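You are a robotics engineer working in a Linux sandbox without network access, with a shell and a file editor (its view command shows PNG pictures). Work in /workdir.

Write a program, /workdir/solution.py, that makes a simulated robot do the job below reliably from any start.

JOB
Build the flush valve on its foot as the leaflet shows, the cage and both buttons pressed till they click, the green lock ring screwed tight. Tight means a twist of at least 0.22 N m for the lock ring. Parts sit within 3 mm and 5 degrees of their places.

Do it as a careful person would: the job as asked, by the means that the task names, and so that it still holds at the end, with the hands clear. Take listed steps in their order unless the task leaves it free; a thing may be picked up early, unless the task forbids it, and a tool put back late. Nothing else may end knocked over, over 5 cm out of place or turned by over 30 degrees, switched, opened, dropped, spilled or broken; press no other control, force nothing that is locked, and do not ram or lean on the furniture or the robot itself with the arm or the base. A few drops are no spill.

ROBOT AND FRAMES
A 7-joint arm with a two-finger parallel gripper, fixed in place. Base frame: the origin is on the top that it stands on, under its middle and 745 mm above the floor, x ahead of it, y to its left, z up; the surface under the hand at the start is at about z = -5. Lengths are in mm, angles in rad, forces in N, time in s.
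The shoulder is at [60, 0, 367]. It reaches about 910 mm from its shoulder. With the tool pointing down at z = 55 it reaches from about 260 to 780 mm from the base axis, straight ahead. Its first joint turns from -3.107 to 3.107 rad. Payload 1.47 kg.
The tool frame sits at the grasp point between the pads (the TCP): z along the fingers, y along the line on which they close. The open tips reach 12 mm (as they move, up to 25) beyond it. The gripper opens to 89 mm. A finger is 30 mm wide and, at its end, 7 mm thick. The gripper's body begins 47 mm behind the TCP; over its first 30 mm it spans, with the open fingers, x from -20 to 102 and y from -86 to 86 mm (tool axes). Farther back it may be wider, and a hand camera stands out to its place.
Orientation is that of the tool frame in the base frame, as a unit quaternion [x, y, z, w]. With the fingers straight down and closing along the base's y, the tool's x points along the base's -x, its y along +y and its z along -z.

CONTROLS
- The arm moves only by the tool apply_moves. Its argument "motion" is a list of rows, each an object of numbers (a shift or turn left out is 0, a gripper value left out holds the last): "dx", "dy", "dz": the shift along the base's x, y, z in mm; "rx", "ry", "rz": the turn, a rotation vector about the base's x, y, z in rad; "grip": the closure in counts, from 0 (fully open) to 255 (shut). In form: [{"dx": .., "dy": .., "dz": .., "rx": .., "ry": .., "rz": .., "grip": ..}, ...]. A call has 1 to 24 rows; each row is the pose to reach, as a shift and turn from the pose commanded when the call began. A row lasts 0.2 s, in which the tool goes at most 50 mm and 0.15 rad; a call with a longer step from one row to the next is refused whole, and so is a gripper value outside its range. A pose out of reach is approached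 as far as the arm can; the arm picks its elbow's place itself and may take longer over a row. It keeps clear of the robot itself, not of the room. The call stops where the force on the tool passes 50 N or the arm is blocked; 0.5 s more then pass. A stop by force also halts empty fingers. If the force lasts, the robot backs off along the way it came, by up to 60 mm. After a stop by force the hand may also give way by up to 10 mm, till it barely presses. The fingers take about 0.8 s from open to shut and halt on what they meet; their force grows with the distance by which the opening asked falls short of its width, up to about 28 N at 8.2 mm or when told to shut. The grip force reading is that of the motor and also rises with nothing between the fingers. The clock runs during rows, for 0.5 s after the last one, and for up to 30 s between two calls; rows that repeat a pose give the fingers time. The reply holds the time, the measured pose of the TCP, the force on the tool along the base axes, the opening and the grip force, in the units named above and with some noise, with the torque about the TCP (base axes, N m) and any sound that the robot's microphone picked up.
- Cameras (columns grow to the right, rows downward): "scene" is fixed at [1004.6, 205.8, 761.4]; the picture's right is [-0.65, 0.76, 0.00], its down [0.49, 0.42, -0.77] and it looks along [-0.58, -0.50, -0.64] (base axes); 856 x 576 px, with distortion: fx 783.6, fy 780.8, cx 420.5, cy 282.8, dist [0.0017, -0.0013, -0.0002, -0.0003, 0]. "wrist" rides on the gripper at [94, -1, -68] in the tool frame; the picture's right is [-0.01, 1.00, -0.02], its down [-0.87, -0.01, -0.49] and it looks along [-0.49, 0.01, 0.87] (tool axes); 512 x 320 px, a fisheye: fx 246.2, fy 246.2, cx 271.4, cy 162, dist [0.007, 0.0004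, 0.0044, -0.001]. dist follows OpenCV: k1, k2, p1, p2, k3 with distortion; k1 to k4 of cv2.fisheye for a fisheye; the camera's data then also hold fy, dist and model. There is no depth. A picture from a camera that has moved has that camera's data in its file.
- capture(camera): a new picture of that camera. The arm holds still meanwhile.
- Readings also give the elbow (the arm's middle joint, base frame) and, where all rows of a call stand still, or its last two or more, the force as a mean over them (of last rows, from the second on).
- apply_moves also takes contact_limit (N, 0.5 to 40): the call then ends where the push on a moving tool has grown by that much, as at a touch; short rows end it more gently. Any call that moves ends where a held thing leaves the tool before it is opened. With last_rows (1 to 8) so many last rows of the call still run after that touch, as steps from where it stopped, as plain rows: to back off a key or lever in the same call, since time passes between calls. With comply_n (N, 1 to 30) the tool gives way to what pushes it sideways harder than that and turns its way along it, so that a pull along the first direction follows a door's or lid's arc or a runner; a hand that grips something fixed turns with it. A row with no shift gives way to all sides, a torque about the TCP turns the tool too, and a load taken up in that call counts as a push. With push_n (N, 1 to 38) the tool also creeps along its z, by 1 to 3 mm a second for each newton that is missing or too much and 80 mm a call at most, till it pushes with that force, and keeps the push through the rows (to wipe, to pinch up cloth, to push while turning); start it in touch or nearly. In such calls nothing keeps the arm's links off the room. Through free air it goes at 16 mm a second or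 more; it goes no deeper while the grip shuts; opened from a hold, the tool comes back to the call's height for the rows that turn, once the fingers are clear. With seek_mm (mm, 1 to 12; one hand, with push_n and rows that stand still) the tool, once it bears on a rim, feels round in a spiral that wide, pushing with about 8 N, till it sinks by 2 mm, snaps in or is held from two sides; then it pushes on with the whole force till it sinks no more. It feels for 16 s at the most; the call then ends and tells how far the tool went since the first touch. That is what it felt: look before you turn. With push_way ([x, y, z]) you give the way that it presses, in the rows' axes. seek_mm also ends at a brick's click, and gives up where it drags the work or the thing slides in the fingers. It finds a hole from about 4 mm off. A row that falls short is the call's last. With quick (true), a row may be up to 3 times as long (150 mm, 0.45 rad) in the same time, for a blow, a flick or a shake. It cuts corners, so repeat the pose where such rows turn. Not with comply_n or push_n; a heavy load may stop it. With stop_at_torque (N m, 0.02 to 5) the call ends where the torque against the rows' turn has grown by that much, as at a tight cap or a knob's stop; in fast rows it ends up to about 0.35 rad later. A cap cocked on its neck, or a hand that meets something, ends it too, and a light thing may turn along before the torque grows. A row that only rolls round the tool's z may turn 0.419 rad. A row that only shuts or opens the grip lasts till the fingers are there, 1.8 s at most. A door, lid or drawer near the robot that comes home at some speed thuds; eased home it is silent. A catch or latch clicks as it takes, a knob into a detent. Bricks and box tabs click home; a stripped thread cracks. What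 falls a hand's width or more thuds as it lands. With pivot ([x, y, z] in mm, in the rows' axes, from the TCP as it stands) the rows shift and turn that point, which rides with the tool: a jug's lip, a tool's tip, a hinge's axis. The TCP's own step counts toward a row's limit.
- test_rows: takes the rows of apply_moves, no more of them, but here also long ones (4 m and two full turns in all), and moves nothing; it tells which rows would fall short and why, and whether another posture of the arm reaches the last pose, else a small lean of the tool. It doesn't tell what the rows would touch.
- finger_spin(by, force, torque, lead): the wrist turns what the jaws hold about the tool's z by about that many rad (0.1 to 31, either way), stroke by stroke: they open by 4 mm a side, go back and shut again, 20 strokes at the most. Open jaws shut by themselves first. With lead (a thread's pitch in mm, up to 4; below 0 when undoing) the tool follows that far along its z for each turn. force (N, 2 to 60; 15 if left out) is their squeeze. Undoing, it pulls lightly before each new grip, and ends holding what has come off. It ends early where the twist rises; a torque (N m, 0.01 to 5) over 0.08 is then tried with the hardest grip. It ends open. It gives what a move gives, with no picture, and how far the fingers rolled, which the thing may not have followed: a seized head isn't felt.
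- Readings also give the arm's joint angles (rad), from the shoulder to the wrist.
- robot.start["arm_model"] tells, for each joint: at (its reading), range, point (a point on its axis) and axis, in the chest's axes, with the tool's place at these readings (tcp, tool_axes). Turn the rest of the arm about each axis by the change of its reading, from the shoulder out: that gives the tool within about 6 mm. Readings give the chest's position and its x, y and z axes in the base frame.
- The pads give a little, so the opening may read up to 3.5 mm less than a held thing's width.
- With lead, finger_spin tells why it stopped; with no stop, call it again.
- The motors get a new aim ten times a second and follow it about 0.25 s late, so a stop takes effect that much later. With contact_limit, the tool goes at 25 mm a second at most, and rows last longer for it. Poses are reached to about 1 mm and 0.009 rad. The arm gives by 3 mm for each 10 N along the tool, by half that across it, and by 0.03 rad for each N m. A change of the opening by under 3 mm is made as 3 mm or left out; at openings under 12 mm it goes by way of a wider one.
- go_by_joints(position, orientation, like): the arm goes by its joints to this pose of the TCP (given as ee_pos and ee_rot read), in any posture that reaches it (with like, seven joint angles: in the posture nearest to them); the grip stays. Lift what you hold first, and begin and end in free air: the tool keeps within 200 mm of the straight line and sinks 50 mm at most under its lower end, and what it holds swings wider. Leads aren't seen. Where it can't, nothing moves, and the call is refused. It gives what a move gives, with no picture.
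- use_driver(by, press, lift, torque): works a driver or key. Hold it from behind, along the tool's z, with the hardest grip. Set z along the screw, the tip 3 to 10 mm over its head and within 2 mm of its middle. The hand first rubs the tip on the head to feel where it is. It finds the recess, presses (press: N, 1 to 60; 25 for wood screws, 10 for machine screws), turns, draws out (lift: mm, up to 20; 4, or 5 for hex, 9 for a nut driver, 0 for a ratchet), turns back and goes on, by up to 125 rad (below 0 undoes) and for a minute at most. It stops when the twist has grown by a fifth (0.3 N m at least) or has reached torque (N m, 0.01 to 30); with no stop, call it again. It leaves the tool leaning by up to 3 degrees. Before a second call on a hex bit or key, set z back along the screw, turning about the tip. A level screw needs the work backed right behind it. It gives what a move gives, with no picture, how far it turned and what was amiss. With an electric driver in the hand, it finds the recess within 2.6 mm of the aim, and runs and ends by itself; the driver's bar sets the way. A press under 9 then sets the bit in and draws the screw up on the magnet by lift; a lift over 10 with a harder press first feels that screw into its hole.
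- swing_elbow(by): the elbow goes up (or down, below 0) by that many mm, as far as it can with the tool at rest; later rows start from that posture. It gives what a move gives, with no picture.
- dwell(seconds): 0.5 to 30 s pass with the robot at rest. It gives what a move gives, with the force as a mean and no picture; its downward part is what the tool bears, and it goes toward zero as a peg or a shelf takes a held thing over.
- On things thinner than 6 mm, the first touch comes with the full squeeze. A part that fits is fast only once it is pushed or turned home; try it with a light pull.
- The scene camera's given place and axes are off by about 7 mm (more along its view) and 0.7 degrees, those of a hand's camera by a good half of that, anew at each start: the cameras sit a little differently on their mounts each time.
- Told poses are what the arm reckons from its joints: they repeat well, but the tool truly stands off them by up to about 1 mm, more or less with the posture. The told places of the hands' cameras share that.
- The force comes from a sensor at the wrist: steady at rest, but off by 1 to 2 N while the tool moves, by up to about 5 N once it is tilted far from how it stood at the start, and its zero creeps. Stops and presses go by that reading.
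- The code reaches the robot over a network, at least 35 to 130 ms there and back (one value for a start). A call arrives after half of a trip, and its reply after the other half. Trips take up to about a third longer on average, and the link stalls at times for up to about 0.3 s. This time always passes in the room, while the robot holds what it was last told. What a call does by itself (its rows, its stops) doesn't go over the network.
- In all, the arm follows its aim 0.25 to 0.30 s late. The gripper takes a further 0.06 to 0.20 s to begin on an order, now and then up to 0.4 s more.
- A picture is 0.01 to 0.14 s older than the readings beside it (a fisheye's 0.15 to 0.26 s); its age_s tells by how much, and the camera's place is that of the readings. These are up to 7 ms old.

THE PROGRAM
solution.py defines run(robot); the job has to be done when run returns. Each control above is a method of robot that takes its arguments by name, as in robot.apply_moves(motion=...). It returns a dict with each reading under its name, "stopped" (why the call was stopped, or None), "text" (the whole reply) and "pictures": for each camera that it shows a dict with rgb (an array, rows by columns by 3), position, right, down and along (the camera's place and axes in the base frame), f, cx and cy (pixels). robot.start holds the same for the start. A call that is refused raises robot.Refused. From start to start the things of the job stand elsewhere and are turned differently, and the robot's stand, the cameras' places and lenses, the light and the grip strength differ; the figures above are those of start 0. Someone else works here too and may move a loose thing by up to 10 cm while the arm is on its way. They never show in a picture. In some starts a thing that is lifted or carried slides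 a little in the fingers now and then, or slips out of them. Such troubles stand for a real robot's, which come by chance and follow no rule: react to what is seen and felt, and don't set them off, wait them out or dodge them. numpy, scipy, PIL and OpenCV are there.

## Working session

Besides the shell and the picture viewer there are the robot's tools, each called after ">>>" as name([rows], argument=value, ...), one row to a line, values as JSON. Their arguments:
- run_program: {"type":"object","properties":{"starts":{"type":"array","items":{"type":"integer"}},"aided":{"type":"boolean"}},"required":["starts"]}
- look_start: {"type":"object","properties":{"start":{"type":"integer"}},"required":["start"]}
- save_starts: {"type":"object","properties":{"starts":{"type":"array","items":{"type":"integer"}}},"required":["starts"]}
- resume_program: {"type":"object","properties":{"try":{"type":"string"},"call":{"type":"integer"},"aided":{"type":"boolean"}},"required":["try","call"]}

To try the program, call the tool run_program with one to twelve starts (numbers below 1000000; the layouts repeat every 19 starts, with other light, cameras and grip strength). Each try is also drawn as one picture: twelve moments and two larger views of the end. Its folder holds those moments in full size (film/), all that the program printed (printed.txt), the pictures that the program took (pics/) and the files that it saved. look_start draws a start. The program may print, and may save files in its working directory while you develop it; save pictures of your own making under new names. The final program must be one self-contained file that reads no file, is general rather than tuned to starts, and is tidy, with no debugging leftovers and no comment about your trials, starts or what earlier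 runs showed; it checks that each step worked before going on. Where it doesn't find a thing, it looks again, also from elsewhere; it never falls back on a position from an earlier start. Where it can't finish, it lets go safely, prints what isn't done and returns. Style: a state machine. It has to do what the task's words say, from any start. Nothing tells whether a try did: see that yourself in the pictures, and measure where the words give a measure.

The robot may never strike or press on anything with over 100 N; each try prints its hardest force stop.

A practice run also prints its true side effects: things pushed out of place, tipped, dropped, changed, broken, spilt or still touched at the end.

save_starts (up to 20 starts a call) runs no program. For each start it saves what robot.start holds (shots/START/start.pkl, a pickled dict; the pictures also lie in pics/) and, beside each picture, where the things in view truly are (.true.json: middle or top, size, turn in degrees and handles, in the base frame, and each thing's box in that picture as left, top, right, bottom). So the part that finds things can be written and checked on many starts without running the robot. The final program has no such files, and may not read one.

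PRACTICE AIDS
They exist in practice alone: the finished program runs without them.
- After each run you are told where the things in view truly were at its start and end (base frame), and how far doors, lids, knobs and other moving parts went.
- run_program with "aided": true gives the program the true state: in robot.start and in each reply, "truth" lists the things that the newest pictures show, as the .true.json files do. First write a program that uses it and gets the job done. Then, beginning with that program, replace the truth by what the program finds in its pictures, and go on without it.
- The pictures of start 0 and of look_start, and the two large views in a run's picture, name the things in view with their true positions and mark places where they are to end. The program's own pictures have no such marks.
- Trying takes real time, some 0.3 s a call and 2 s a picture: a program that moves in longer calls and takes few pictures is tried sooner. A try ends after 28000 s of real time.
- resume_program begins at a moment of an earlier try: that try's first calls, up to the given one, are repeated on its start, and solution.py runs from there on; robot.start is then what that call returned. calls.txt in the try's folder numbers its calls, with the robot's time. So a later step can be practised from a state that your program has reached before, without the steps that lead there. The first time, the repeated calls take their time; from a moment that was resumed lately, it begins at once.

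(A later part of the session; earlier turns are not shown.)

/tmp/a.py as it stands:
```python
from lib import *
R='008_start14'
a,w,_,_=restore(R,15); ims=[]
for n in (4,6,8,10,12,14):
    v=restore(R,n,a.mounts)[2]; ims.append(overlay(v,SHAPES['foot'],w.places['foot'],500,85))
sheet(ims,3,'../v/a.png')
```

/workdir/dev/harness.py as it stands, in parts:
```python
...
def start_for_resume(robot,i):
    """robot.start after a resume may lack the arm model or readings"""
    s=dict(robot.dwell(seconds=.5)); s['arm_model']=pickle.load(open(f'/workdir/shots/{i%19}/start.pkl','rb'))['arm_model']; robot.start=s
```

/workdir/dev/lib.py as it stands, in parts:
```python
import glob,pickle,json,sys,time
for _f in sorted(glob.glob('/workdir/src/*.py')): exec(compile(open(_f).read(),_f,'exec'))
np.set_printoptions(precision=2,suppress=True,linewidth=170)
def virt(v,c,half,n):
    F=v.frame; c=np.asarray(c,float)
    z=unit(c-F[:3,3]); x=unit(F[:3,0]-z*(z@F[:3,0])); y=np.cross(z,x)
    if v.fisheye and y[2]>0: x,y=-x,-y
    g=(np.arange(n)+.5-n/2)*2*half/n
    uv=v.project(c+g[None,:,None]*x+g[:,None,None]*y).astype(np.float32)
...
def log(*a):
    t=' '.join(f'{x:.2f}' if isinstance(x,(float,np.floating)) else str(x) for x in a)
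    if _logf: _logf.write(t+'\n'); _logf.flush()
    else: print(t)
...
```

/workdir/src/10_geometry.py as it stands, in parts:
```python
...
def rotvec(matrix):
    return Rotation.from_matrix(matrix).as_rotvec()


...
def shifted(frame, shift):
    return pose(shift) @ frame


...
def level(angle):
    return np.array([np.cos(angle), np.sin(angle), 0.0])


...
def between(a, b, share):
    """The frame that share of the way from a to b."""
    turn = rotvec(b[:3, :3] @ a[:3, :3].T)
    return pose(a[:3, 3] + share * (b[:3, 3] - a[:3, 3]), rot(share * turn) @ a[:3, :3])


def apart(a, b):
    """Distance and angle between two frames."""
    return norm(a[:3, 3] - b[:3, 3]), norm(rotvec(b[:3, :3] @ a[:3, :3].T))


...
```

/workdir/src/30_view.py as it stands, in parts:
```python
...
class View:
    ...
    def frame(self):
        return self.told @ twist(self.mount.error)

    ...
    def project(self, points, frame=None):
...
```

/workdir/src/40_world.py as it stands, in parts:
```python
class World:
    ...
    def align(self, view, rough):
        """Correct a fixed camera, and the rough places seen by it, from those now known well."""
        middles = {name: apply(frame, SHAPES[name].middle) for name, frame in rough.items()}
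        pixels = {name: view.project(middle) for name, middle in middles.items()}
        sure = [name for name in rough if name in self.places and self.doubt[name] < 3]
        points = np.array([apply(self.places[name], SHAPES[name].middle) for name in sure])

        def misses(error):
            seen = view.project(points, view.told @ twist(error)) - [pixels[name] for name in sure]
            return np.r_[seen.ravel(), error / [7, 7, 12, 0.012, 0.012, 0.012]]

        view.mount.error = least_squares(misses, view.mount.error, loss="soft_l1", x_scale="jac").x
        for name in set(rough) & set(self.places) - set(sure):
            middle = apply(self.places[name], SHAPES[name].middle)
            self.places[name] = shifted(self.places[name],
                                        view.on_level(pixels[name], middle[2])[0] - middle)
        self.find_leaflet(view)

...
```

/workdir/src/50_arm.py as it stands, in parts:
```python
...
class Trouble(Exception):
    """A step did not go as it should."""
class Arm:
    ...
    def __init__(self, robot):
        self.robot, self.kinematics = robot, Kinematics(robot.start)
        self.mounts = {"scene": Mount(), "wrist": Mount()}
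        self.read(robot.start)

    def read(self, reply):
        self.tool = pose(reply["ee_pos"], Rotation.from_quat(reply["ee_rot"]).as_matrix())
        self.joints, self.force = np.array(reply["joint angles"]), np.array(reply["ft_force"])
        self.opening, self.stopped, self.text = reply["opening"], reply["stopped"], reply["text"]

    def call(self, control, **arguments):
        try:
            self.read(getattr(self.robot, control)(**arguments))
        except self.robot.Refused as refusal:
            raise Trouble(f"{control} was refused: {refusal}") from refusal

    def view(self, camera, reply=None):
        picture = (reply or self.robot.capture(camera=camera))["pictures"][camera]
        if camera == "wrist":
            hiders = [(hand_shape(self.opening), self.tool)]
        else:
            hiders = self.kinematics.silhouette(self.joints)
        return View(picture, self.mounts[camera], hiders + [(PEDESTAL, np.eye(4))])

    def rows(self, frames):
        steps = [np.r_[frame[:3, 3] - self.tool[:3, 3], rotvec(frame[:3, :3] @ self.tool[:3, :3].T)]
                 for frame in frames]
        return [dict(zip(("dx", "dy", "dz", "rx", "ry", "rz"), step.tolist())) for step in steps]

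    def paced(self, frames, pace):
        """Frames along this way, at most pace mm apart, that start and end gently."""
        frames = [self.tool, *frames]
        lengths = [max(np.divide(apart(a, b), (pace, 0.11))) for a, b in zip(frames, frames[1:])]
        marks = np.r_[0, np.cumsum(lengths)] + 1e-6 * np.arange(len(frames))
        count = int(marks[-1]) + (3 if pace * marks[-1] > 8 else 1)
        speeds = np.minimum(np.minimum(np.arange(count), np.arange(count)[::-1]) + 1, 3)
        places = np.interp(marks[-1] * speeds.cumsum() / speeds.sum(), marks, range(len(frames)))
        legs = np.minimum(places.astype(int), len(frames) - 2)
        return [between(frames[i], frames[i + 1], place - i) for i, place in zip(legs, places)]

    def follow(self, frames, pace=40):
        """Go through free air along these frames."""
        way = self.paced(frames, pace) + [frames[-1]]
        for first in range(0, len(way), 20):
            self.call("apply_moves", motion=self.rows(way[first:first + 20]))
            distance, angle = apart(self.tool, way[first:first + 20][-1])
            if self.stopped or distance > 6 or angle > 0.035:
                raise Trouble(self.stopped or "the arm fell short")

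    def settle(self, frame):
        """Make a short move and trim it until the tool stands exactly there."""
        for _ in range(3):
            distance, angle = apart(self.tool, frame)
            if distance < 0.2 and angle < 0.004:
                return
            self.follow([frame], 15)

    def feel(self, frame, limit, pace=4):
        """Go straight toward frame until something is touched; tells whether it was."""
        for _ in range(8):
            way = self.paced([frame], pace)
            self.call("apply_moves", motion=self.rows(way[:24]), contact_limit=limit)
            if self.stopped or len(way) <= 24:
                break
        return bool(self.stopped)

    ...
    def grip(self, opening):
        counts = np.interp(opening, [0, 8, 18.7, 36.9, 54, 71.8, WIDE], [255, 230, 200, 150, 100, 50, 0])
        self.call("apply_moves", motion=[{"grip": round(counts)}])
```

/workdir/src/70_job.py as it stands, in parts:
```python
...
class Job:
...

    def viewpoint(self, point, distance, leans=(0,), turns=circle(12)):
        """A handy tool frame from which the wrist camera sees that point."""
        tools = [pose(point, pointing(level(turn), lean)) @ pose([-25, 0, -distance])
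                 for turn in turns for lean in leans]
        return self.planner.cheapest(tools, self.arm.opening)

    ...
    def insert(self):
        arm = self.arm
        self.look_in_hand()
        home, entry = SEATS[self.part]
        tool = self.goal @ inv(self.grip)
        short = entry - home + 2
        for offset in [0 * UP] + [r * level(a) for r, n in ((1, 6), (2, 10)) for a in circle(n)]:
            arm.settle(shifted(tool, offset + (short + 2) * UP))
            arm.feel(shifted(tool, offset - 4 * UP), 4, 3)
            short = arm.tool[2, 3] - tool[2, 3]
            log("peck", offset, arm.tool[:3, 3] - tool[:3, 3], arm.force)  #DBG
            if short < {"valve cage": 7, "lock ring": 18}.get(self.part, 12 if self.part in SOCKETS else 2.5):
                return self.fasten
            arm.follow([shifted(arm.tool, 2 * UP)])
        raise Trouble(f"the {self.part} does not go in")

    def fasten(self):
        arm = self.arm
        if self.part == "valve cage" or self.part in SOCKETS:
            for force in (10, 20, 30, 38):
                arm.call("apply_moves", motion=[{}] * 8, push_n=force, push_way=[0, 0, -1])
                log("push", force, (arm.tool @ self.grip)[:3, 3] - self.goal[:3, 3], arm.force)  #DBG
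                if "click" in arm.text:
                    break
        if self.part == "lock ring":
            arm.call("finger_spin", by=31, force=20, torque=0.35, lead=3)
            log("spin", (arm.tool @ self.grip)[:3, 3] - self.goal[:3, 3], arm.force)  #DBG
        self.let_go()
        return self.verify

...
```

View /workdir/v/a.png

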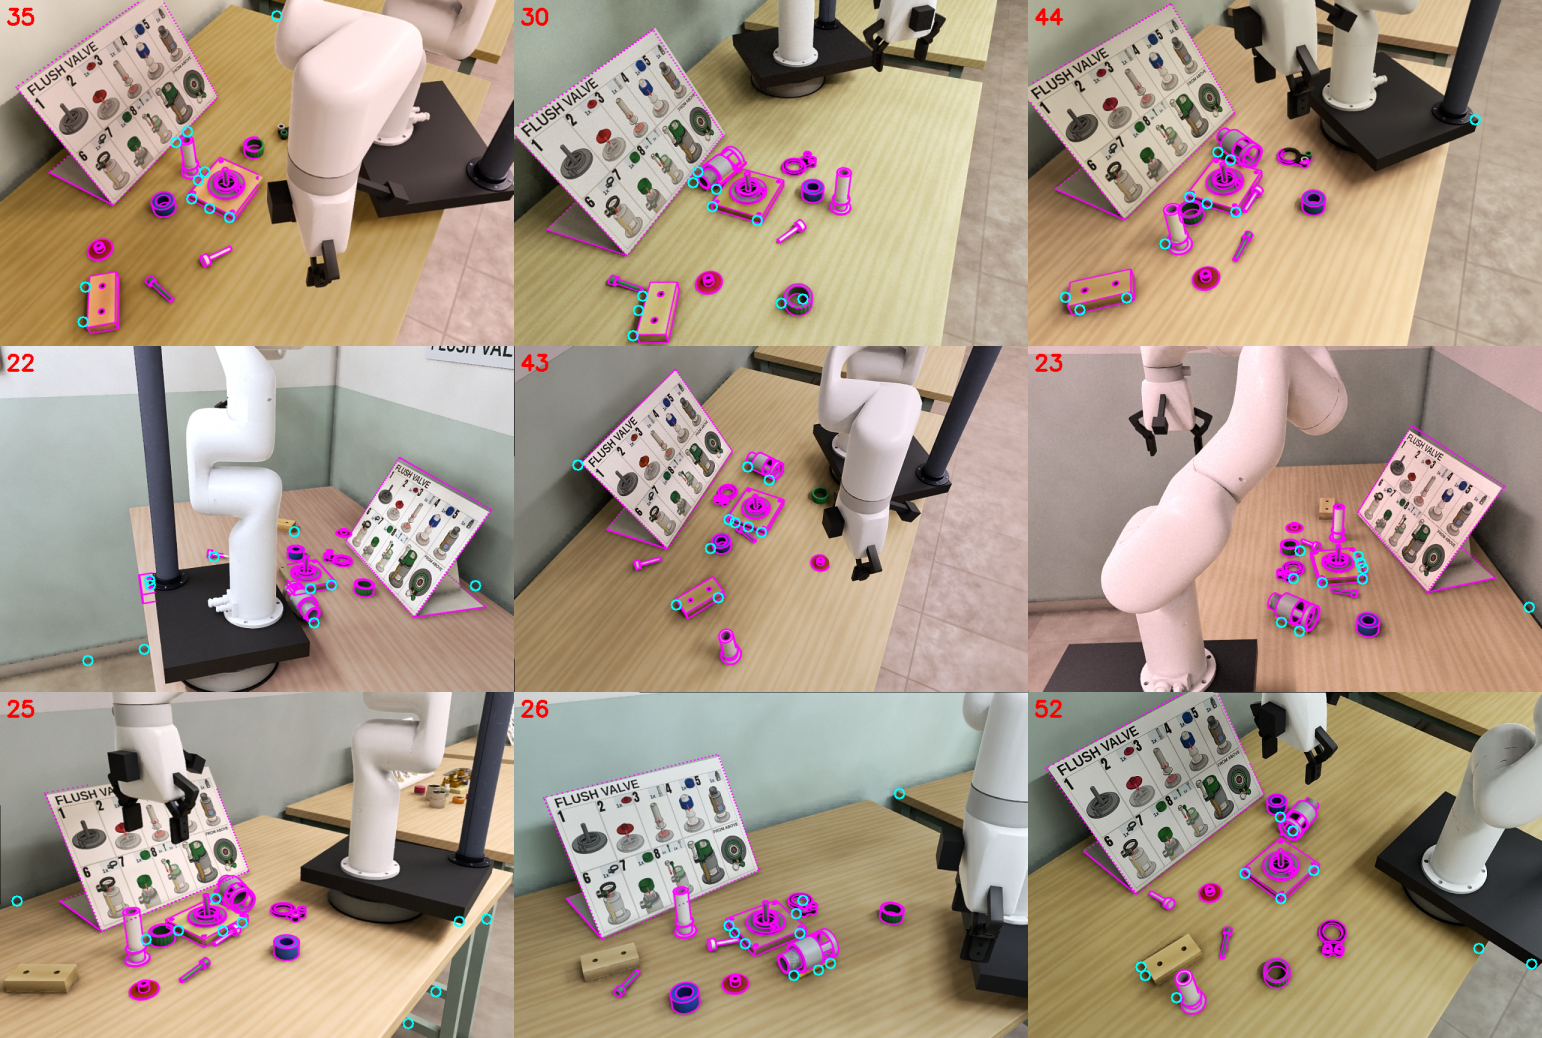

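```bash
cd /workdir/dev; cat > /workdir/py <<'E'
#!/bin/bash
export OPENBLAS_NUM_THREADS=1 PYTHONPATH=$PYTHONPATH:/workdir/dev; cd /workdir/dev; exec python3 "$@"
E
chmod +x /workdir/py; /workdir/py /tmp/a.py
```

```text
(no output)
```

View /workdir/v/a.png

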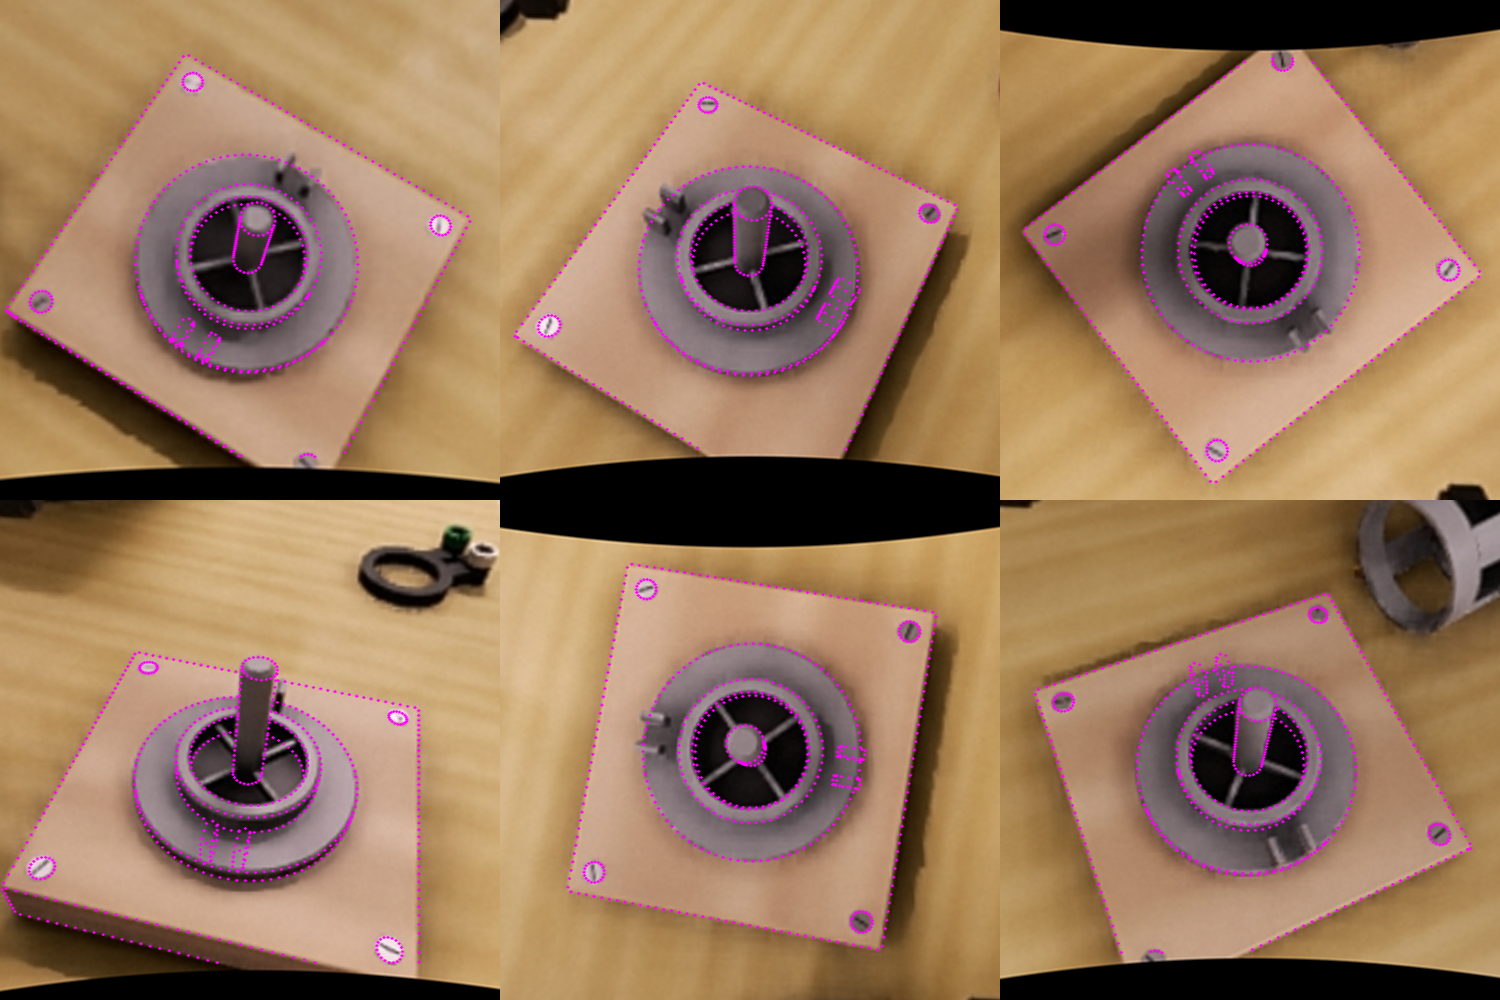

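```bash
cd /workdir && python3 - <<'E'
def sub(p,a,b):
    p='/workdir/src/'+p; s=open(p).read(); assert s.count(a)==1,(p,a,s.count(a)); open(p,'w').write(s.replace(a,b))
open('/workdir/dev/ed.py','w').write('''import glob
def _p(p): return glob.glob(f'/workdir/src/{p}*')[0]
def sub(p,a,b):
    p=_p(p); s=open(p).read(); assert s.count(a)==1,(p,a,s.count(a)); open(p,'w').write(s.replace(a,b))
def span(p,a,b,new):
    """replace from the start of a up to the start of b"""
    p=_p(p); s=open(p).read(); assert s.count(a)==1,(p,a,s.count(a)); i=s.index(a); j=s.index(b,i+len(a)) if b else len(s); open(p,'w').write(s[:i]+new+s[j:])
''')
E
./py - <<'E'
from ed import *
sub('50','''        self.read(robot.start)
''','''        self.read(robot.start)
        self.aim = self.tool
''')
span('50','    def call(','    def view','''    def call(self, control, **arguments):
        try:
            self.read(getattr(self.robot, control)(**arguments))
        except self.robot.Refused as refusal:
            raise Trouble(f"{control} was refused: {refusal}") from refusal
        self.aim = self.tool

    def run_rows(self, frames, **options):
        """Rows count from the commanded pose, which is kept track of in aim."""
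        self.call("apply_moves", motion=self.rows(frames), **options)
        if not self.stopped and apart(self.tool, frames[-1])[0] < 3:
            self.aim = between(frames[-1], self.tool, 0.3)

''')
sub('50','''np.r_[frame[:3, 3] - self.tool[:3, 3], rotvec(frame[:3, :3] @ self.tool[:3, :3].T)]''','''np.r_[frame[:3, 3] - self.aim[:3, 3], rotvec(frame[:3, :3] @ self.aim[:3, :3].T)]''')
sub('50','frames = [self.tool, *frames]','frames = [self.aim, *frames]')
sub('50','self.call("apply_moves", motion=self.rows(way[first:first + 20]))','self.run_rows(way[first:first + 20])')
sub('50','self.call("apply_moves", motion=self.rows(way[:24]), contact_limit=limit)','self.run_rows(way[:24], contact_limit=limit)')
span('50','    def settle','    def feel','')
sub('50','''        self.call("apply_moves", motion=[{"grip": round(counts)}])
''','''        aim = self.aim
        self.call("apply_moves", motion=[{"grip": round(counts)}])
        self.aim = self.tool if self.stopped else aim
''')
sub('70','arm.settle(shifted(tool, offset + (short + 2) * UP))','arm.follow([shifted(tool, offset + (short + 2) * UP)])')
sub('40','pixels = {name: view.project(middle) for','pixels = {name: view.project(middle, view.told) for')
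E
cat > solution.py <<'E'
import sys; sys.path.insert(0,'/workdir/dev')
import harness,lib
from lib import *
def hook(job,st):
    a=job.arm; log=lib.log; T=a.tool.copy(); T[:3,3]=[238.9,-303.8,98]
    def rep(t): log('R',t,a.tool[:3,3]-T[:3,3]+[0,0,42.8],a.force)
    for off in ([1.2,0,0],[0,-2.,0],[3,2,0]):
        a.follow([shifted(T,off)]); a.feel(shifted(T,off-46*UP),14,3); rep('feel14')
        a.follow([shifted(T,off)],10)
        a.call('apply_moves',motion=[{}]*3,push_n=10,seek_mm=5); rep('seek')
        a.follow([shifted(a.tool,45*UP)],10); a.follow([shifted(T,off)],10)
        a.run_rows(a.paced([shifted(T,off-40*UP)],2),comply_n=2,contact_limit=14); rep('comply')
        a.follow([shifted(a.tool,45*UP)],10); a.follow([shifted(T,off)],10)
def run(robot):
    print([k for k in robot.start])
    harness.start_for_resume(robot,14); harness.run(robot,'/workdir/runs/008_start14/snap/61.pkl',hook)
E
```

```text
(no output)
```

>>> resume_program(try="008_start14", call=61)

```text
start 14: the program ran to its end; ended at 174 s after 29 calls; force stops 1, the hardest at 50 N; side effects: fv seal is still touched; picture: runs/009_start14/film.png
truly, at the start (base frame, mm): valve seal middle [391.0, -375.0, 3.0], turned 17.0 degrees; overflow tube middle [578.0, -213.0, 48.0], turned -82.0 degrees; float middle [96.0, -452.0, 9.0], turned -68.0 degrees; button bracket middle [299.0, -107.0, 5.0], turned 129.0 degrees; valve cage middle [100.0, -370.0, 22.0], turned -80.0 degrees; lock ring middle [435.0, -135.0, 7.0], turned 9.0 degrees; full flush button middle [477.0, -437.0, 3.0], turned -26.0 degrees; half flush button middle [456.0, -258.0, 1.0], turned -34.0 degrees; button stand middle [550.0, -302.0, 8.0], turned 171.0 degrees; leaflet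 middle [299.0, -597.0, 128.0], turned -178.0 degrees
truly, at the end (base frame, mm): valve seal middle [243.0, -302.0, 78.0], turned -5.0 degrees; overflow tube middle [578.0, -213.0, 48.0], turned -82.0 degrees; float middle [96.0, -452.0, 9.0], turned -68.0 degrees; button bracket middle [299.0, -107.0, 5.0], turned 129.0 degrees; valve cage middle [100.0, -370.0, 22.0], turned -80.0 degrees; lock ring middle [435.0, -135.0, 7.0], turned 9.0 degrees; full flush button middle [477.0, -437.0, 3.0], turned -26.0 degrees; half flush button middle [456.0, -258.0, 1.0], turned -34.0 degrees; leaflet middle [299.0, -597.0, 128.0], turned -178.0 degrees; button stand middle [550.0, -302.0, 8.0], turned 171.0 degrees
['stopped', 'text', 'clock', 'ee_pos', 'ee_rot', 'ft_force', 'ft_torque', 'opening', 'gripper_force', 'joint angles', 'elbow', "joints allow a turn about the tool's z of", 'chest position', 'chest axes', 'pictures', 'arm_model']
```

```bash
cd /workdir && cat $(ls -d runs/* | tail -1)/log.txt | cut -c1-420
```

```text
   view 62 scene
   # 63 apply {'n': 4} 115.10 [239.7, -303.7, 98.1] F [0.1, -0.1, 0.2] o 18.10 
   # 64 apply {'contact_limit': 14, 'n': 18} 116.90 [239.8, -303.9, 93.2] F [0.1, 0.6, 1.3] o 18.10 stopped in row 6: TOUCH
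R feel14 [ 0.9 -0.1 38. ] [0.1 0.6 1.3]
   # 65 apply {'n': 2} 118.00 [240.8, -303.3, 97.7] F [0.3, 0.2, 0.6] o 18.10 
   # 66 apply {'push_n': 10, 'seek_mm': 5, 'n': 3} 125.10 [239.3, -302.9, 88.6] F [-0.1, -0.4, 1.1] o 18.10 mean force: [-2.18, 0.84, 7.59] / the tool went since the first touch: [-1.4, 0.5, -5.2] / stopped in row 3: it sank and bears again, or is held from two sides; the commanded pose is now the measured one
R seek [ 0.4  0.9 33.4] [-0.1 -0.4  1.1]
   # 67 apply {'n': 8} 127.40 [238.9, -302.9, 133.8] F [0.0, -0.2, 0.2] o 18.10 
   # 68 apply {'n': 7} 129.50 [239.8, -303.6, 97.7] F [-0.1, 0.2, 0.4] o 18.10 
   # 69 apply {'comply_n': 2, 'contact_limit': 14, 'n': 22} 131.50 [239.8, -303.9, 93.2] F [-0.5, 0.7, 0.4] o 18.10 stopped in row 7: TOUCH
R comply [ 0.9 -0.1 38. ] [-0.5  0.7  0.4]
   # 70 apply {'n': 8} 133.80 [240.3, -304.7, 138.8] F [0.2, 0.2, 0.0] o 17.60 
   # 71 apply {'n': 8} 136.00 [240.0, -304.0, 98.3] F [0.0, 0.2, 0.2] o 17.60 
   # 72 apply {'n': 2} 137.10 [238.7, -305.5, 98.1] F [0.2, 0.3, 0.1] o 17.60 
   # 73 apply {'contact_limit': 14, 'n': 18} 138.90 [238.9, -305.8, 94.4] F [0.0, 0.3, 0.8] o 17.60 stopped in row 6: TOUCH
R feel14 [ 0.  -2.  39.2] [0.  0.3 0.8]
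   # 74 apply {'n': 2} 140.00 [238.8, -305.9, 98.0] F [-0.2, -0.1, 0.2] o 17.60 
   # 75 apply {'push_n': 10, 'seek_mm': 5, 'n': 3} 147.20 [238.5, -303.8, 88.4] F [0.4, -0.1, 0.8] o 17.60 mean force: [-0.13, 2.79, 7.71] / the tool went since the first touch: [-0.3, 2.1, -5.9] / stopped in row 3: it sank and bears again, or is held from two sides; the commanded pose is now the measured one
R seek [-0.4  0.  33.2] [ 0.4 -0.1  0.8]
   # 76 apply {'n': 8} 149.50 [238.6, -303.6, 133.0] F [-0.2, 0.3, -0.1] o 17.60 
   # 77 apply {'n': 7} 151.60 [239.3, -305.9, 98.0] F [0.1, 0.0, 0.1] o 17.60 
   # 78 apply {'comply_n': 2, 'contact_limit': 14, 'n': 23} 153.60 [239.0, -305.2, 93.6] F [-0.2, 0.7, 1.0] o 17.60 stopped in row 7: TOUCH
R comply [ 0.1 -1.4 38.4] [-0.2  0.7  1. ]
   # 79 apply {'n': 8} 155.90 [239.1, -305.2, 138.9] F [0.0, 0.0, 0.0] o 17.60 
   # 80 apply {'n': 8} 158.20 [239.4, -305.8, 98.5] F [-0.2, 0.1, 0.3] o 17.60 
   # 81 apply {'n': 2} 159.40 [241.6, -302.5, 97.5] F [-0.1, -0.1, 0.3] o 17.60 
   # 82 apply {'contact_limit': 14, 'n': 18} 161.20 [241.2, -303.0, 94.0] F [-1.9, -0.1, 1.4] o 17.60 stopped in row 6: TOUCH
R feel14 [ 2.3  0.8 38.8] [-1.9 -0.1  1.4]
   # 83 apply {'n': 2} 162.30 [242.4, -300.6, 97.8] F [-0.4, 0.3, 0.1] o 17.60 
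   # 84 apply {'push_n': 10, 'seek_mm': 5, 'n': 3} 163.40 [242.0, -300.7, 95.1] F [0.0, 0.2, 0.5] o 17.60 mean force: [-0.98, 0.58, 3.54] / stops so far: 1, the hardest at 50 N / stopped in row 3: the force on the tool passed its limit at 50 N (the readings are from after the stop); the commanded pose is now the measured one
R seek [ 3.1  3.1 39.9] [0.  0.2 0.5]
   # 85 apply {'n': 8} 165.70 [242.0, -300.3, 140.0] F [-0.3, 0.1, 0.3] o 17.60 stops so far: 1, the hardest at 50 N
   # 86 apply {'n': 8} 167.90 [241.9, -301.8, 98.4] F [0.3, 0.0, -0.1] o 17.60 stops so far: 1, the hardest at 50 N
   # 87 apply {'comply_n': 2, 'contact_limit': 14, 'n': 23} 169.90 [241.3, -302.1, 94.5] F [-0.4, 0.3, 0.6] o 17.60 stops so far: 1, the hardest at 50 N / stopped in row 7: TOUCH
R comply [ 2.4  1.7 39.3] [-0.4  0.3  0.6]
   # 88 apply {'n': 8} 172.20 [241.8, -302.7, 139.3] F [-0.1, -0.1, 0.2] o 17.60 stops so far: 1, the hardest at 50 N
   # 89 apply {'n': 8} 174.40 [241.7, -301.1, 97.9] F [-0.2, 0.4, 0.4] o 17.60 stops so far: 1, the hardest at 50 N
```

```bash
cd /workdir && cat > solution.py <<'E'
import sys; sys.path.insert(0,'/workdir/dev')
import harness,lib
from lib import *
def hook(job,st):
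    a=job.arm; log=lib.log; T=a.tool.copy(); T[:3,3]=[238.9,-303.8,98]
    def rep(t): log('R',t,a.tool[:3,3]-T[:3,3]+[0,0,42.8],a.force)
    for off in ([1.2,0,0],[0,-1.5,0]):
        a.follow([shifted(T,off)]); a.feel(shifted(T,off-46*UP),3,1); rep('feel')
        for k in range(9):
            a.call('apply_moves',motion=[{'dz':-.5},{'dz':-1},{'dz':-1},{'dz':-1}]); rep(f'step{k}')
            if a.force[2]>22: break
        for k in range(3):
            a.call('apply_moves',motion=[{}]*8,push_n=8); rep('push')
        a.follow([shifted(a.tool,45*UP)],10); a.follow([shifted(T,off)],10)
def run(robot):
    harness.run(robot,'/workdir/runs/008_start14/snap/61.pkl',hook)
E
```

```text
(no output)
```

>>> resume_program(try="008_start14", call=61)

```text
start 14: the program ran to its end; ended at 168 s after 33 calls; force stops 0; side effects: fv seal is still touched; picture: runs/010_start14/film.png
truly, at the start (base frame, mm): valve seal middle [391.0, -375.0, 3.0], turned 17.0 degrees; overflow tube middle [578.0, -213.0, 48.0], turned -82.0 degrees; float middle [96.0, -452.0, 9.0], turned -68.0 degrees; button bracket middle [299.0, -107.0, 5.0], turned 129.0 degrees; valve cage middle [100.0, -370.0, 22.0], turned -80.0 degrees; lock ring middle [435.0, -135.0, 7.0], turned 9.0 degrees; full flush button middle [477.0, -437.0, 3.0], turned -26.0 degrees; half flush button middle [456.0, -258.0, 1.0], turned -34.0 degrees; button stand middle [550.0, -302.0, 8.0], turned 171.0 degrees; leaflet middle [299.0, -597.0, 128.0], turned -178.0 degrees
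truly, at the end (base frame, mm): valve seal middle [241.0, -307.0, 76.0], turned -3.0 degrees; overflow tube middle [578.0, -213.0, 48.0], turned -82.0 degrees; float middle [96.0, -452.0, 9.0], turned -68.0 degrees; button bracket middle [299.0, -107.0, 5.0], turned 129.0 degrees; valve cage middle [100.0, -370.0, 22.0], turned -80.0 degrees; lock ring middle [435.0, -135.0, 7.0], turned 9.0 degrees; full flush button middle [477.0, -437.0, 3.0], turned -26.0 degrees; half flush button middle [456.0, -258.0, 1.0], turned -34.0 degrees; leaflet middle [299.0, -597.0, 128.0], turned -178.0 degrees; button stand middle [550.0, -302.0, 8.0], turned 171.0 degrees
```

```bash
cd /workdir && cat $(ls -d runs/* | tail -1)/log.txt | cut -c1-420 | grep -E "^R|push_n|stop"
```

```text
   # 64 apply {'contact_limit': 3, 'n': 24} 116.30 [239.8, -303.7, 93.1] F [-0.2, 0.2, 0.4] o 18.10 stopped in row 9: TOUCH
R feel [ 0.9  0.1 37.9] [-0.2  0.2  0.4]
R step0 [ 0.9  0.1 37.9] [-0.7  1.   3.2]
R step1 [ 0.9  0.1 37.9] [-1.1  1.9  5.9]
R step2 [ 0.9  0.  37.9] [-1.7  2.7  8.6]
R step3 [ 0.8  0.1 37.8] [-2.2  3.6 11.3]
R step4 [ 0.8  0.1 37.6] [-2.7  4.4 13.7]
R step5 [ 0.7  0.1 37.5] [-3.3  5.4 17. ]
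R step6 [ 0.3  0.  37.2] [-3.4  5.3 16.6]
R step7 [ 0.4  0.4 33.9] [-3.5  4.5 11.2]
R step8 [ 0.3  0.3 33.6] [-4.1  5.7 14.6]
   # 74 apply {'push_n': 8, 'n': 8} 131.90 [239.3, -303.4, 88.7] F [-4.3, 2.0, 7.0] o 18.10 mean force: [-4.19, 2.5, 7.97]
R push [ 0.4  0.4 33.5] [-4.3  2.   7. ]
   # 75 apply {'push_n': 8, 'n': 8} 134.20 [239.2, -303.4, 88.6] F [-3.2, 4.1, 9.9] o 18.10 mean force: [-3.86, 2.89, 8.31]
R push [ 0.3  0.4 33.4] [-3.2  4.1  9.9]
   # 76 apply {'push_n': 8, 'n': 8} 136.50 [239.2, -303.5, 88.6] F [-2.7, 3.2, 7.2] o 18.10 mean force: [-2.75, 3.35, 7.58]
R push [ 0.3  0.3 33.4] [-2.7  3.2  7.2]
   # 80 apply {'contact_limit': 3, 'n': 24} 143.80 [239.5, -305.6, 94.4] F [0.2, 0.3, 0.1] o 18.10 stopped in row 5: TOUCH
R feel [ 0.6 -1.8 39.2] [0.2 0.3 0.1]
R step0 [ 0.6 -1.7 39.1] [-0.3  1.2  2.9]
R step1 [ 0.6 -1.6 39. ] [-0.9  2.2  5.5]
R step2 [ 0.7 -1.5 38.8] [-1.5  3.1  8.3]
R step3 [ 0.7 -1.1 38.6] [-1.3  3.2  7.9]
R step4 [ 0.7 -0.9 38.4] [-2.   4.1 11.1]
R step5 [ 0.6 -0.8 38.2] [-1.1  6.  14.1]
R step6 [ 0.6 -0.9 37.9] [-4.4  6.9 17.9]
R step7 [ 0.5 -0.8 37.8] [-3.5  8.9 20.8]
R step8 [ 0.5 -0.7 37.6] [-3.7  9.1 21.1]
   # 90 apply {'push_n': 8, 'n': 8} 159.50 [239.3, -304.4, 92.8] F [-0.9, 4.6, 7.2] o 18.10 mean force: [-1.01, 4.82, 8.32]
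R push [ 0.4 -0.6 37.6] [-0.9  4.6  7.2]
   # 91 apply {'push_n': 8, 'n': 8} 161.80 [239.3, -304.4, 92.8] F [-0.7, 4.5, 7.3] o 18.10 mean force: [-0.93, 4.69, 7.87]
R push [ 0.4 -0.6 37.6] [-0.7  4.5  7.3]
   # 92 apply {'push_n': 8, 'n': 8} 164.10 [239.3, -304.4, 92.8] F [-0.9, 4.4, 7.4] o 18.10 mean force: [-0.93, 4.67, 7.87]
R push [ 0.4 -0.6 37.6] [-0.9  4.4  7.4]
```

```bash
cd /workdir && cat > solution.py <<'E'
import sys; sys.path.insert(0,'/workdir/dev')
import harness,lib
from lib import *
def hook(job,st):
    a=job.arm; log=lib.log; T=a.tool.copy(); T[:3,3]=[238.8,-303.2,98]
    def rep(t):
        d=a.tool[:3,3]-T[:3,3]+[0,0,42.8]; log('R',t,d,a.force); return d[2]<2.5
    for mode in ('seek','wig','circ'):
      for off in ([1.2,0,0],[0,-2.2,0],[-1,1,0]):
        a.follow([shifted(T,off)]); a.feel(shifted(T,off-46*UP),3,1.5); rep('feel')
        for k in range(4):
            if mode=='seek': a.call('apply_moves',motion=[{}]*3,push_n=8,seek_mm=3)
            if mode=='wig': a.call('apply_moves',motion=[dict(zip(('dx','dy'),(1.2*np.sqrt((i%12)/11)*level(2.4*i)*(i<22))[:2].tolist())) for i in range(24)],push_n=4)
            if mode=='circ': a.call('apply_moves',motion=[dict(zip(('dx','dy'),(1.3*np.sin(i*np.pi/23)*level(1.1*i))[:2].tolist())) for i in range(24)],push_n=4)
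            if rep(mode): break
        a.follow([shifted(a.tool,45*UP)],10); a.follow([shifted(T,off)],10)
def run(robot):
    harness.run(robot,'/workdir/runs/008_start14/snap/61.pkl',hook)
E
```

```text
(no output)
```

>>> resume_program(try="008_start14", call=61)

```text
start 14: the program ran to its end; ended at 432 s after 73 calls; force stops 0; side effects: fv seal is still touched; picture: runs/011_start14/film.png
truly, at the start (base frame, mm): valve seal middle [391.0, -375.0, 3.0], turned 17.0 degrees; overflow tube middle [578.0, -213.0, 48.0], turned -82.0 degrees; float middle [96.0, -452.0, 9.0], turned -68.0 degrees; button bracket middle [299.0, -107.0, 5.0], turned 129.0 degrees; valve cage middle [100.0, -370.0, 22.0], turned -80.0 degrees; lock ring middle [435.0, -135.0, 7.0], turned 9.0 degrees; full flush button middle [477.0, -437.0, 3.0], turned -26.0 degrees; half flush button middle [456.0, -258.0, 1.0], turned -34.0 degrees; button stand middle [550.0, -302.0, 8.0], turned 171.0 degrees; leaflet middle [299.0, -597.0, 128.0], turned -178.0 degrees
truly, at the end (base frame, mm): valve seal middle [242.0, -304.0, 77.0], turned -12.0 degrees; overflow tube middle [578.0, -213.0, 48.0], turned -82.0 degrees; float middle [96.0, -452.0, 9.0], turned -68.0 degrees; button bracket middle [299.0, -107.0, 5.0], turned 129.0 degrees; valve cage middle [100.0, -370.0, 22.0], turned -80.0 degrees; lock ring middle [435.0, -135.0, 7.0], turned 9.0 degrees; full flush button middle [477.0, -437.0, 3.0], turned -26.0 degrees; half flush button middle [456.0, -258.0, 1.0], turned -34.0 degrees; leaflet middle [299.0, -597.0, 128.0], turned -178.0 degrees; button stand middle [550.0, -302.0, 8.0], turned 171.0 degrees
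```

```bash
cd /workdir && cat $(ls -d runs/* | tail -1)/log.txt | cut -c1-320 | grep -E "^R|push_n"
```

```text
R feel [ 1.2 -0.2 38. ] [ 0.  -0.2  0.4]
   # 65 apply {'push_n': 8, 'seek_mm': 3, 'n': 3} 131.00 [238.6, -301.9, 84.6] F [0.5, -0.4, 0.5] o 18.10 mean force: [-0.4, 0.25, 7.78] / the tool went since the first touch: [-1.0, 1.6, -8.5] / stopped in row 3: it sank and bears again, or is held from two sides; the commanded pose is now the measured one
R seek [-0.2  1.3 29.4] [ 0.5 -0.4  0.5]
   # 66 apply {'push_n': 8, 'seek_mm': 3, 'n': 3} 137.80 [238.0, -302.2, 84.0] F [0.3, -0.4, 0.1] o 18.10 mean force: [-0.19, 1.1, 7.86] / the tool went since the first touch: [-0.7, -0.4, -0.9] / stopped in row 3: it sank and bears again, or is held from two sides; the commanded pose is now the measured one
R seek [-0.8  1.  28.8] [ 0.3 -0.4  0.1]
   # 67 apply {'push_n': 8, 'seek_mm': 3, 'n': 3} 147.90 [238.7, -301.8, 80.9] F [0.2, -0.3, 0.7] o 18.10 mean force: [0.66, 0.46, 7.78] / the tool went since the first touch: [0.6, 0.5, -2.5] / stopped in row 3: it sank and bears again, or is held from two sides; the commanded pose is now the measured one
R seek [-0.1  1.4 25.7] [ 0.2 -0.3  0.7]
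   # 68 apply {'push_n': 8, 'seek_mm': 3, 'n': 3} 154.80 [238.2, -302.2, 80.3] F [-0.4, -0.1, 0.6] o 18.10 mean force: [-0.53, 0.84, 7.84] / the tool went since the first touch: [-0.6, -0.4, -1.0] / stopped in row 3: it sank and bears again, or is held from two sides; the commanded pose is now the measured one
R seek [-0.6  1.  25.1] [-0.4 -0.1  0.6]
R feel [-0.1 -2.4 39.8] [-0.1  0.1  0.1]
   # 73 apply {'push_n': 8, 'seek_mm': 3, 'n': 3} 168.70 [237.9, -303.3, 89.5] F [0.1, -0.4, 0.5] o 17.60 mean force: [-0.42, 3.19, 7.55] / the tool went since the first touch: [-0.9, 2.5, -5.4] / stopped in row 3: it sank and bears again, or is held from two sides; the commanded pose is now the measured one
R seek [-0.9 -0.1 34.3] [ 0.1 -0.4  0.5]
   # 74 apply {'push_n': 8, 'seek_mm': 3, 'n': 3} 176.10 [238.9, -303.3, 87.4] F [0.2, 0.2, 0.4] o 17.60 mean force: [-0.1, 0.99, 7.76] / the tool went since the first touch: [1.0, 0.1, -2.1] / stopped in row 3: it sank and bears again, or is held from two sides; the commanded pose is now the measured one
R seek [ 0.1 -0.1 32.2] [0.2 0.2 0.4]
   # 75 apply {'push_n': 8, 'seek_mm': 3, 'n': 3} 186.50 [238.6, -301.7, 85.8] F [-0.3, -0.2, 0.7] o 17.60 mean force: [-0.66, 0.69, 7.87] / the tool went since the first touch: [-0.4, 1.5, -1.6] / stopped in row 3: it sank and bears again, or is held from two sides; the commanded pose is now the measured one
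R seek [-0.2  1.5 30.6] [-0.3 -0.2  0.7]
   # 76 apply {'push_n': 8, 'seek_mm': 3, 'n': 3} 194.70 [237.6, -301.6, 84.0] F [0.0, -0.3, 0.7] o 17.60 mean force: [-0.2, 0.57, 7.93] / the tool went since the first touch: [-1.1, 0.2, -1.7] / stopped in row 3: it sank and bears again, or is held from two sides; the commanded pose is now the measured one
R seek [-1.2  1.6 28.8] [ 0.  -0.3  0.7]
R feel [-0.8  0.1 36.9] [ 0.5 -0.5 -1.6]
   # 81 apply {'push_n': 8, 'seek_mm': 3, 'n': 3} 218.50 [237.9, -301.7, 86.1] F [0.5, 0.1, 0.4] o 17.60 mean force: [-0.21, -0.05, 7.87] / the tool went since the first touch: [-0.1, 1.5, -5.1] / stopped in row 3: it sank and bears again, or is held from two sides; the commanded pose is now the measured one
R seek [-0.9  1.5 30.9] [0.5 0.1 0.4]
   # 82 apply {'push_n': 8, 'seek_mm': 3, 'n': 3} 227.30 [236.6, -301.7, 83.4] F [0.2, 0.3, 0.4] o 17.60 mean force: [0.73, 0.43, 8.02] / the tool went since the first touch: [-1.4, 0.1, -2.6] / stopped in row 3: it sank and bears again, or is held from two sides; the commanded pose is now the measured one
R seek [-2.2  1.5 28.2] [0.2 0.3 0.4]
   # 83 apply {'push_n': 8, 'seek_mm': 3, 'n': 3} 236.00 [236.3, -302.2, 81.6] F [0.2, 0.3, 0.7] o 17.60 mean force: [0.4, 0.78, 7.83] / the tool went since the first touch: [-0.3, -0.5, -1.9] / stopped in row 3: it sank and bears again, or is held from two sides; the commanded pose is now the measured one
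R seek [-2.5  1.  26.4] [0.2 0.3 0.7]
   # 84 apply {'push_n': 8, 'seek_mm': 3, 'n': 3} 253.10 [237.9, -302.6, 77.0] F [1.7, 2.1, 4.5] o 17.60 mean force: [-1.25, 1.02, 7.66] / the tool went since the first touch: [1.4, -0.4, -4.7]
R seek [-0.9  0.6 21.8] [1.7 2.1 4.5]
R feel [ 0.6  0.1 41.1] [-0.4  0.4  0.7]
   # 89 apply {'push_n': 4, 'n': 24} 265.10 [239.0, -303.0, 95.8] F [-1.3, 1.5, 3.6] o 17.60 
R wig [ 0.2  0.2 40.6] [-1.3  1.5  3.6]
   # 90 apply {'push_n': 4, 'n': 24} 270.50 [238.8, -302.9, 95.6] F [-2.9, 3.0, 4.9] o 17.60 
R wig [ 0.   0.3 40.4] [-2.9  3.   4.9]
   # 91 apply {'push_n': 4, 'n': 24} 276.00 [238.7, -303.0, 95.6] F [-3.9, 1.5, 4.5] o 17.60 
R wig [-0.1  0.2 40.4] [-3.9  1.5  4.5]
   # 92 apply {'push_n': 4, 'n': 24} 281.40 [238.7, -303.0, 95.6] F [-4.1, 1.3, 4.2] o 17.60 
R wig [-0.1  0.2 40.4] [-4.1  1.3  4.2]
R feel [ 0.2 -1.5 39.9] [-0.3  0.7  0.6]
   # 97 apply {'push_n': 4, 'n': 24} 294.10 [238.5, -304.9, 94.9] F [-2.0, 3.3, 4.7] o 17.20 
R wig [-0.3 -1.7 39.7] [-2.   3.3  4.7]
   # 98 apply {'push_n': 4, 'n': 24} 299.60 [239.1, -304.8, 95.1] F [-2.1, 3.0, 4.4] o 17.20 
R wig [ 0.3 -1.6 39.9] [-2.1  3.   4.4]
   # 99 apply {'push_n': 4, 'n': 24} 305.10 [238.9, -304.8, 95.0] F [-1.9, 3.3, 4.5] o 17.20 
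R wig [ 0.1 -1.6 39.8] [-1.9  3.3  4.5]
   # 100 apply {'push_n': 4, 'n': 24} 310.60 [238.8, -304.8, 94.9] F [-1.6, 2.5, 1.9] o 17.20 
R wig [ 0.  -1.6 39.7] [-1.6  2.5  1.9]
R feel [-0.9 -0.1 37.6] [-0.3  0.5  0.8]
   # 105 apply {'push_n': 4, 'n': 24} 323.80 [237.9, -303.0, 92.7] F [-1.0, 0.3, 3.9] o 17.20 
R wig [-0.9  0.2 37.5] [-1.   0.3  3.9]
   # 106 apply {'push_n': 4, 'n': 24} 329.30 [237.9, -302.9, 92.6] F [-0.9, 0.1, 3.8] o 17.20 
R wig [-0.9  0.3 37.4] [-0.9  0.1  3.8]
   # 107 apply {'push_n': 4, 'n': 24} 334.80 [237.8, -302.8, 92.5] F [-1.2, 0.1, 3.8] o 17.20 
R wig [-1.   0.4 37.3] [-1.2  0.1  3.8]
   # 108 apply {'push_n': 4, 'n': 24} 340.20 [237.7, -302.4, 92.6] F [-0.8, 0.1, 3.9] o 17.20 
R wig [-1.1  0.8 37.4] [-0.8  0.1  3.9]
R feel [ 1.7 -0.2 39.8] [-0.4  0.7  0.6]
   # 113 apply {'push_n': 4, 'n': 24} 352.90 [239.0, -303.0, 93.8] F [-1.9, 2.1, 4.6] o 17.20 
R circ [ 0.2  0.2 38.6] [-1.9  2.1  4.6]
   # 114 apply {'push_n': 4, 'n': 24} 358.40 [239.2, -303.1, 93.8] F [-2.1, 1.8, 1.8] o 17.20 
R circ [ 0.4  0.1 38.6] [-2.1  1.8  1.8]
   # 115 apply {'push_n': 4, 'n': 24} 363.90 [239.4, -303.1, 94.1] F [-2.4, 2.4, 4.5] o 17.20 
R circ [ 0.6  0.1 38.9] [-2.4  2.4  4.5]
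   # 116 apply {'push_n': 4, 'n': 24} 369.40 [239.7, -303.0, 94.3] F [-2.7, 2.4, 4.6] o 17.20 
R circ [ 0.9  0.2 39.1] [-2.7  2.4  4.6]
R feel [ 0.5 -2.5 39.8] [0.1 0.2 0.2]
   # 121 apply {'push_n': 4, 'n': 24} 382.20 [239.3, -305.2, 95.0] F [-0.3, 0.1, 3.8] o 17.20 
R circ [ 0.5 -2.  39.8] [-0.3  0.1  3.8]
   # 122 apply {'push_n': 4, 'n': 24} 387.70 [238.3, -304.5, 93.9] F [-3.4, 4.3, 5.6] o 17.20 
R circ [-0.5 -1.3 38.7] [-3.4  4.3  5.6]
   # 123 apply {'push_n': 4, 'n': 24} 393.20 [238.5, -304.4, 94.0] F [-1.2, 4.2, 4.5] o 17.20 
R circ [-0.3 -1.2 38.8] [-1.2  4.2  4.5]
   # 124 apply {'push_n': 4, 'n': 24} 398.60 [238.5, -304.7, 94.2] F [-1.1, 4.4, 4.2] o 17.20 
R circ [-0.3 -1.5 39. ] [-1.1  4.4  4.2]
R feel [-0.6  0.3 37.6] [0.  0.1 0.7]
   # 129 apply {'push_n': 4, 'n': 24} 411.70 [237.3, -303.0, 91.0] F [-0.1, 0.2, 3.7] o 17.20 
R circ [-1.5  0.2 35.8] [-0.1  0.2  3.7]
   # 130 apply {'push_n': 4, 'n': 24} 417.10 [237.5, -303.0, 90.5] F [-1.8, 1.3, 4.5] o 17.20 
R circ [-1.3  0.2 35.3] [-1.8  1.3  4.5]
   # 131 apply {'push_n': 4, 'n': 24} 422.60 [237.4, -303.1, 90.5] F [-0.8, 0.2, 3.3] o 17.20 
R circ [-1.4  0.1 35.3] [-0.8  0.2  3.3]
   # 132 apply {'push_n': 4, 'n': 24} 428.10 [237.4, -303.1, 90.3] F [-1.8, 1.4, 4.4] o 17.20 
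R circ [-1.4  0.1 35.1] [-1.8  1.4  4.4]
```

```bash
cd /workdir && cat > solution.py <<'E'
import sys; sys.path.insert(0,'/workdir/dev')
import harness,lib
from lib import *
def hook(job,st):
    a=job.arm; log=lib.log; T=a.tool.copy(); T[:3,3]=[238.5,-302.9,98]
    def rep(t):
        a.view('wrist'); d=a.tool[:3,3]-T[:3,3]+[0,0,42.8]; log('R',t,d,a.force,a.robot.truth['valve seal'],[l for l in a.text.split('\n') if 'torque' in l or 'gripper' in l]); return d[2]<2.5
    rep('start')
    a.follow([T]); a.feel(shifted(T,-46*UP),3,1.5); rep('feel')
    a.call('apply_moves',motion=[{}]*3,push_n=8,seek_mm=3); rep('seek')
    a.call('apply_moves',motion=[{}]*6,push_n=8); rep('push')
    a.follow([shifted(a.tool,2*UP)])
    a.grip(30); a.call('dwell',seconds=1); rep('open')
def run(robot):
    harness.run(robot,'/workdir/runs/008_start14/snap/61.pkl',hook)
E
```

```text
(no output)
```

>>> resume_program(try="008_start14", call=61, aided=true)

```text
start 14: the program ran to its end; ended at 133 s after 13 calls; force stops 0; side effects: fv seal is still touched; picture: runs/012_start14/film.png
truly, at the start (base frame, mm): valve seal middle [391.0, -375.0, 3.0], turned 17.0 degrees; overflow tube middle [578.0, -213.0, 48.0], turned -82.0 degrees; float middle [96.0, -452.0, 9.0], turned -68.0 degrees; button bracket middle [299.0, -107.0, 5.0], turned 129.0 degrees; valve cage middle [100.0, -370.0, 22.0], turned -80.0 degrees; lock ring middle [435.0, -135.0, 7.0], turned 9.0 degrees; full flush button middle [477.0, -437.0, 3.0], turned -26.0 degrees; half flush button middle [456.0, -258.0, 1.0], turned -34.0 degrees; button stand middle [550.0, -302.0, 8.0], turned 171.0 degrees; leaflet middle [299.0, -597.0, 128.0], turned -178.0 degrees
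truly, at the end (base frame, mm): valve seal middle [240.0, -304.0, 66.0], turned -2.0 degrees; overflow tube middle [578.0, -213.0, 48.0], turned -82.0 degrees; float middle [96.0, -452.0, 9.0], turned -68.0 degrees; button bracket middle [299.0, -107.0, 5.0], turned 129.0 degrees; valve cage middle [100.0, -370.0, 22.0], turned -80.0 degrees; lock ring middle [435.0, -135.0, 7.0], turned 9.0 degrees; full flush button middle [477.0, -437.0, 3.0], turned -26.0 degrees; half flush button middle [456.0, -258.0, 1.0], turned -34.0 degrees; leaflet middle [299.0, -597.0, 128.0], turned -178.0 degrees; button stand middle [550.0, -302.0, 8.0], turned 171.0 degrees
```

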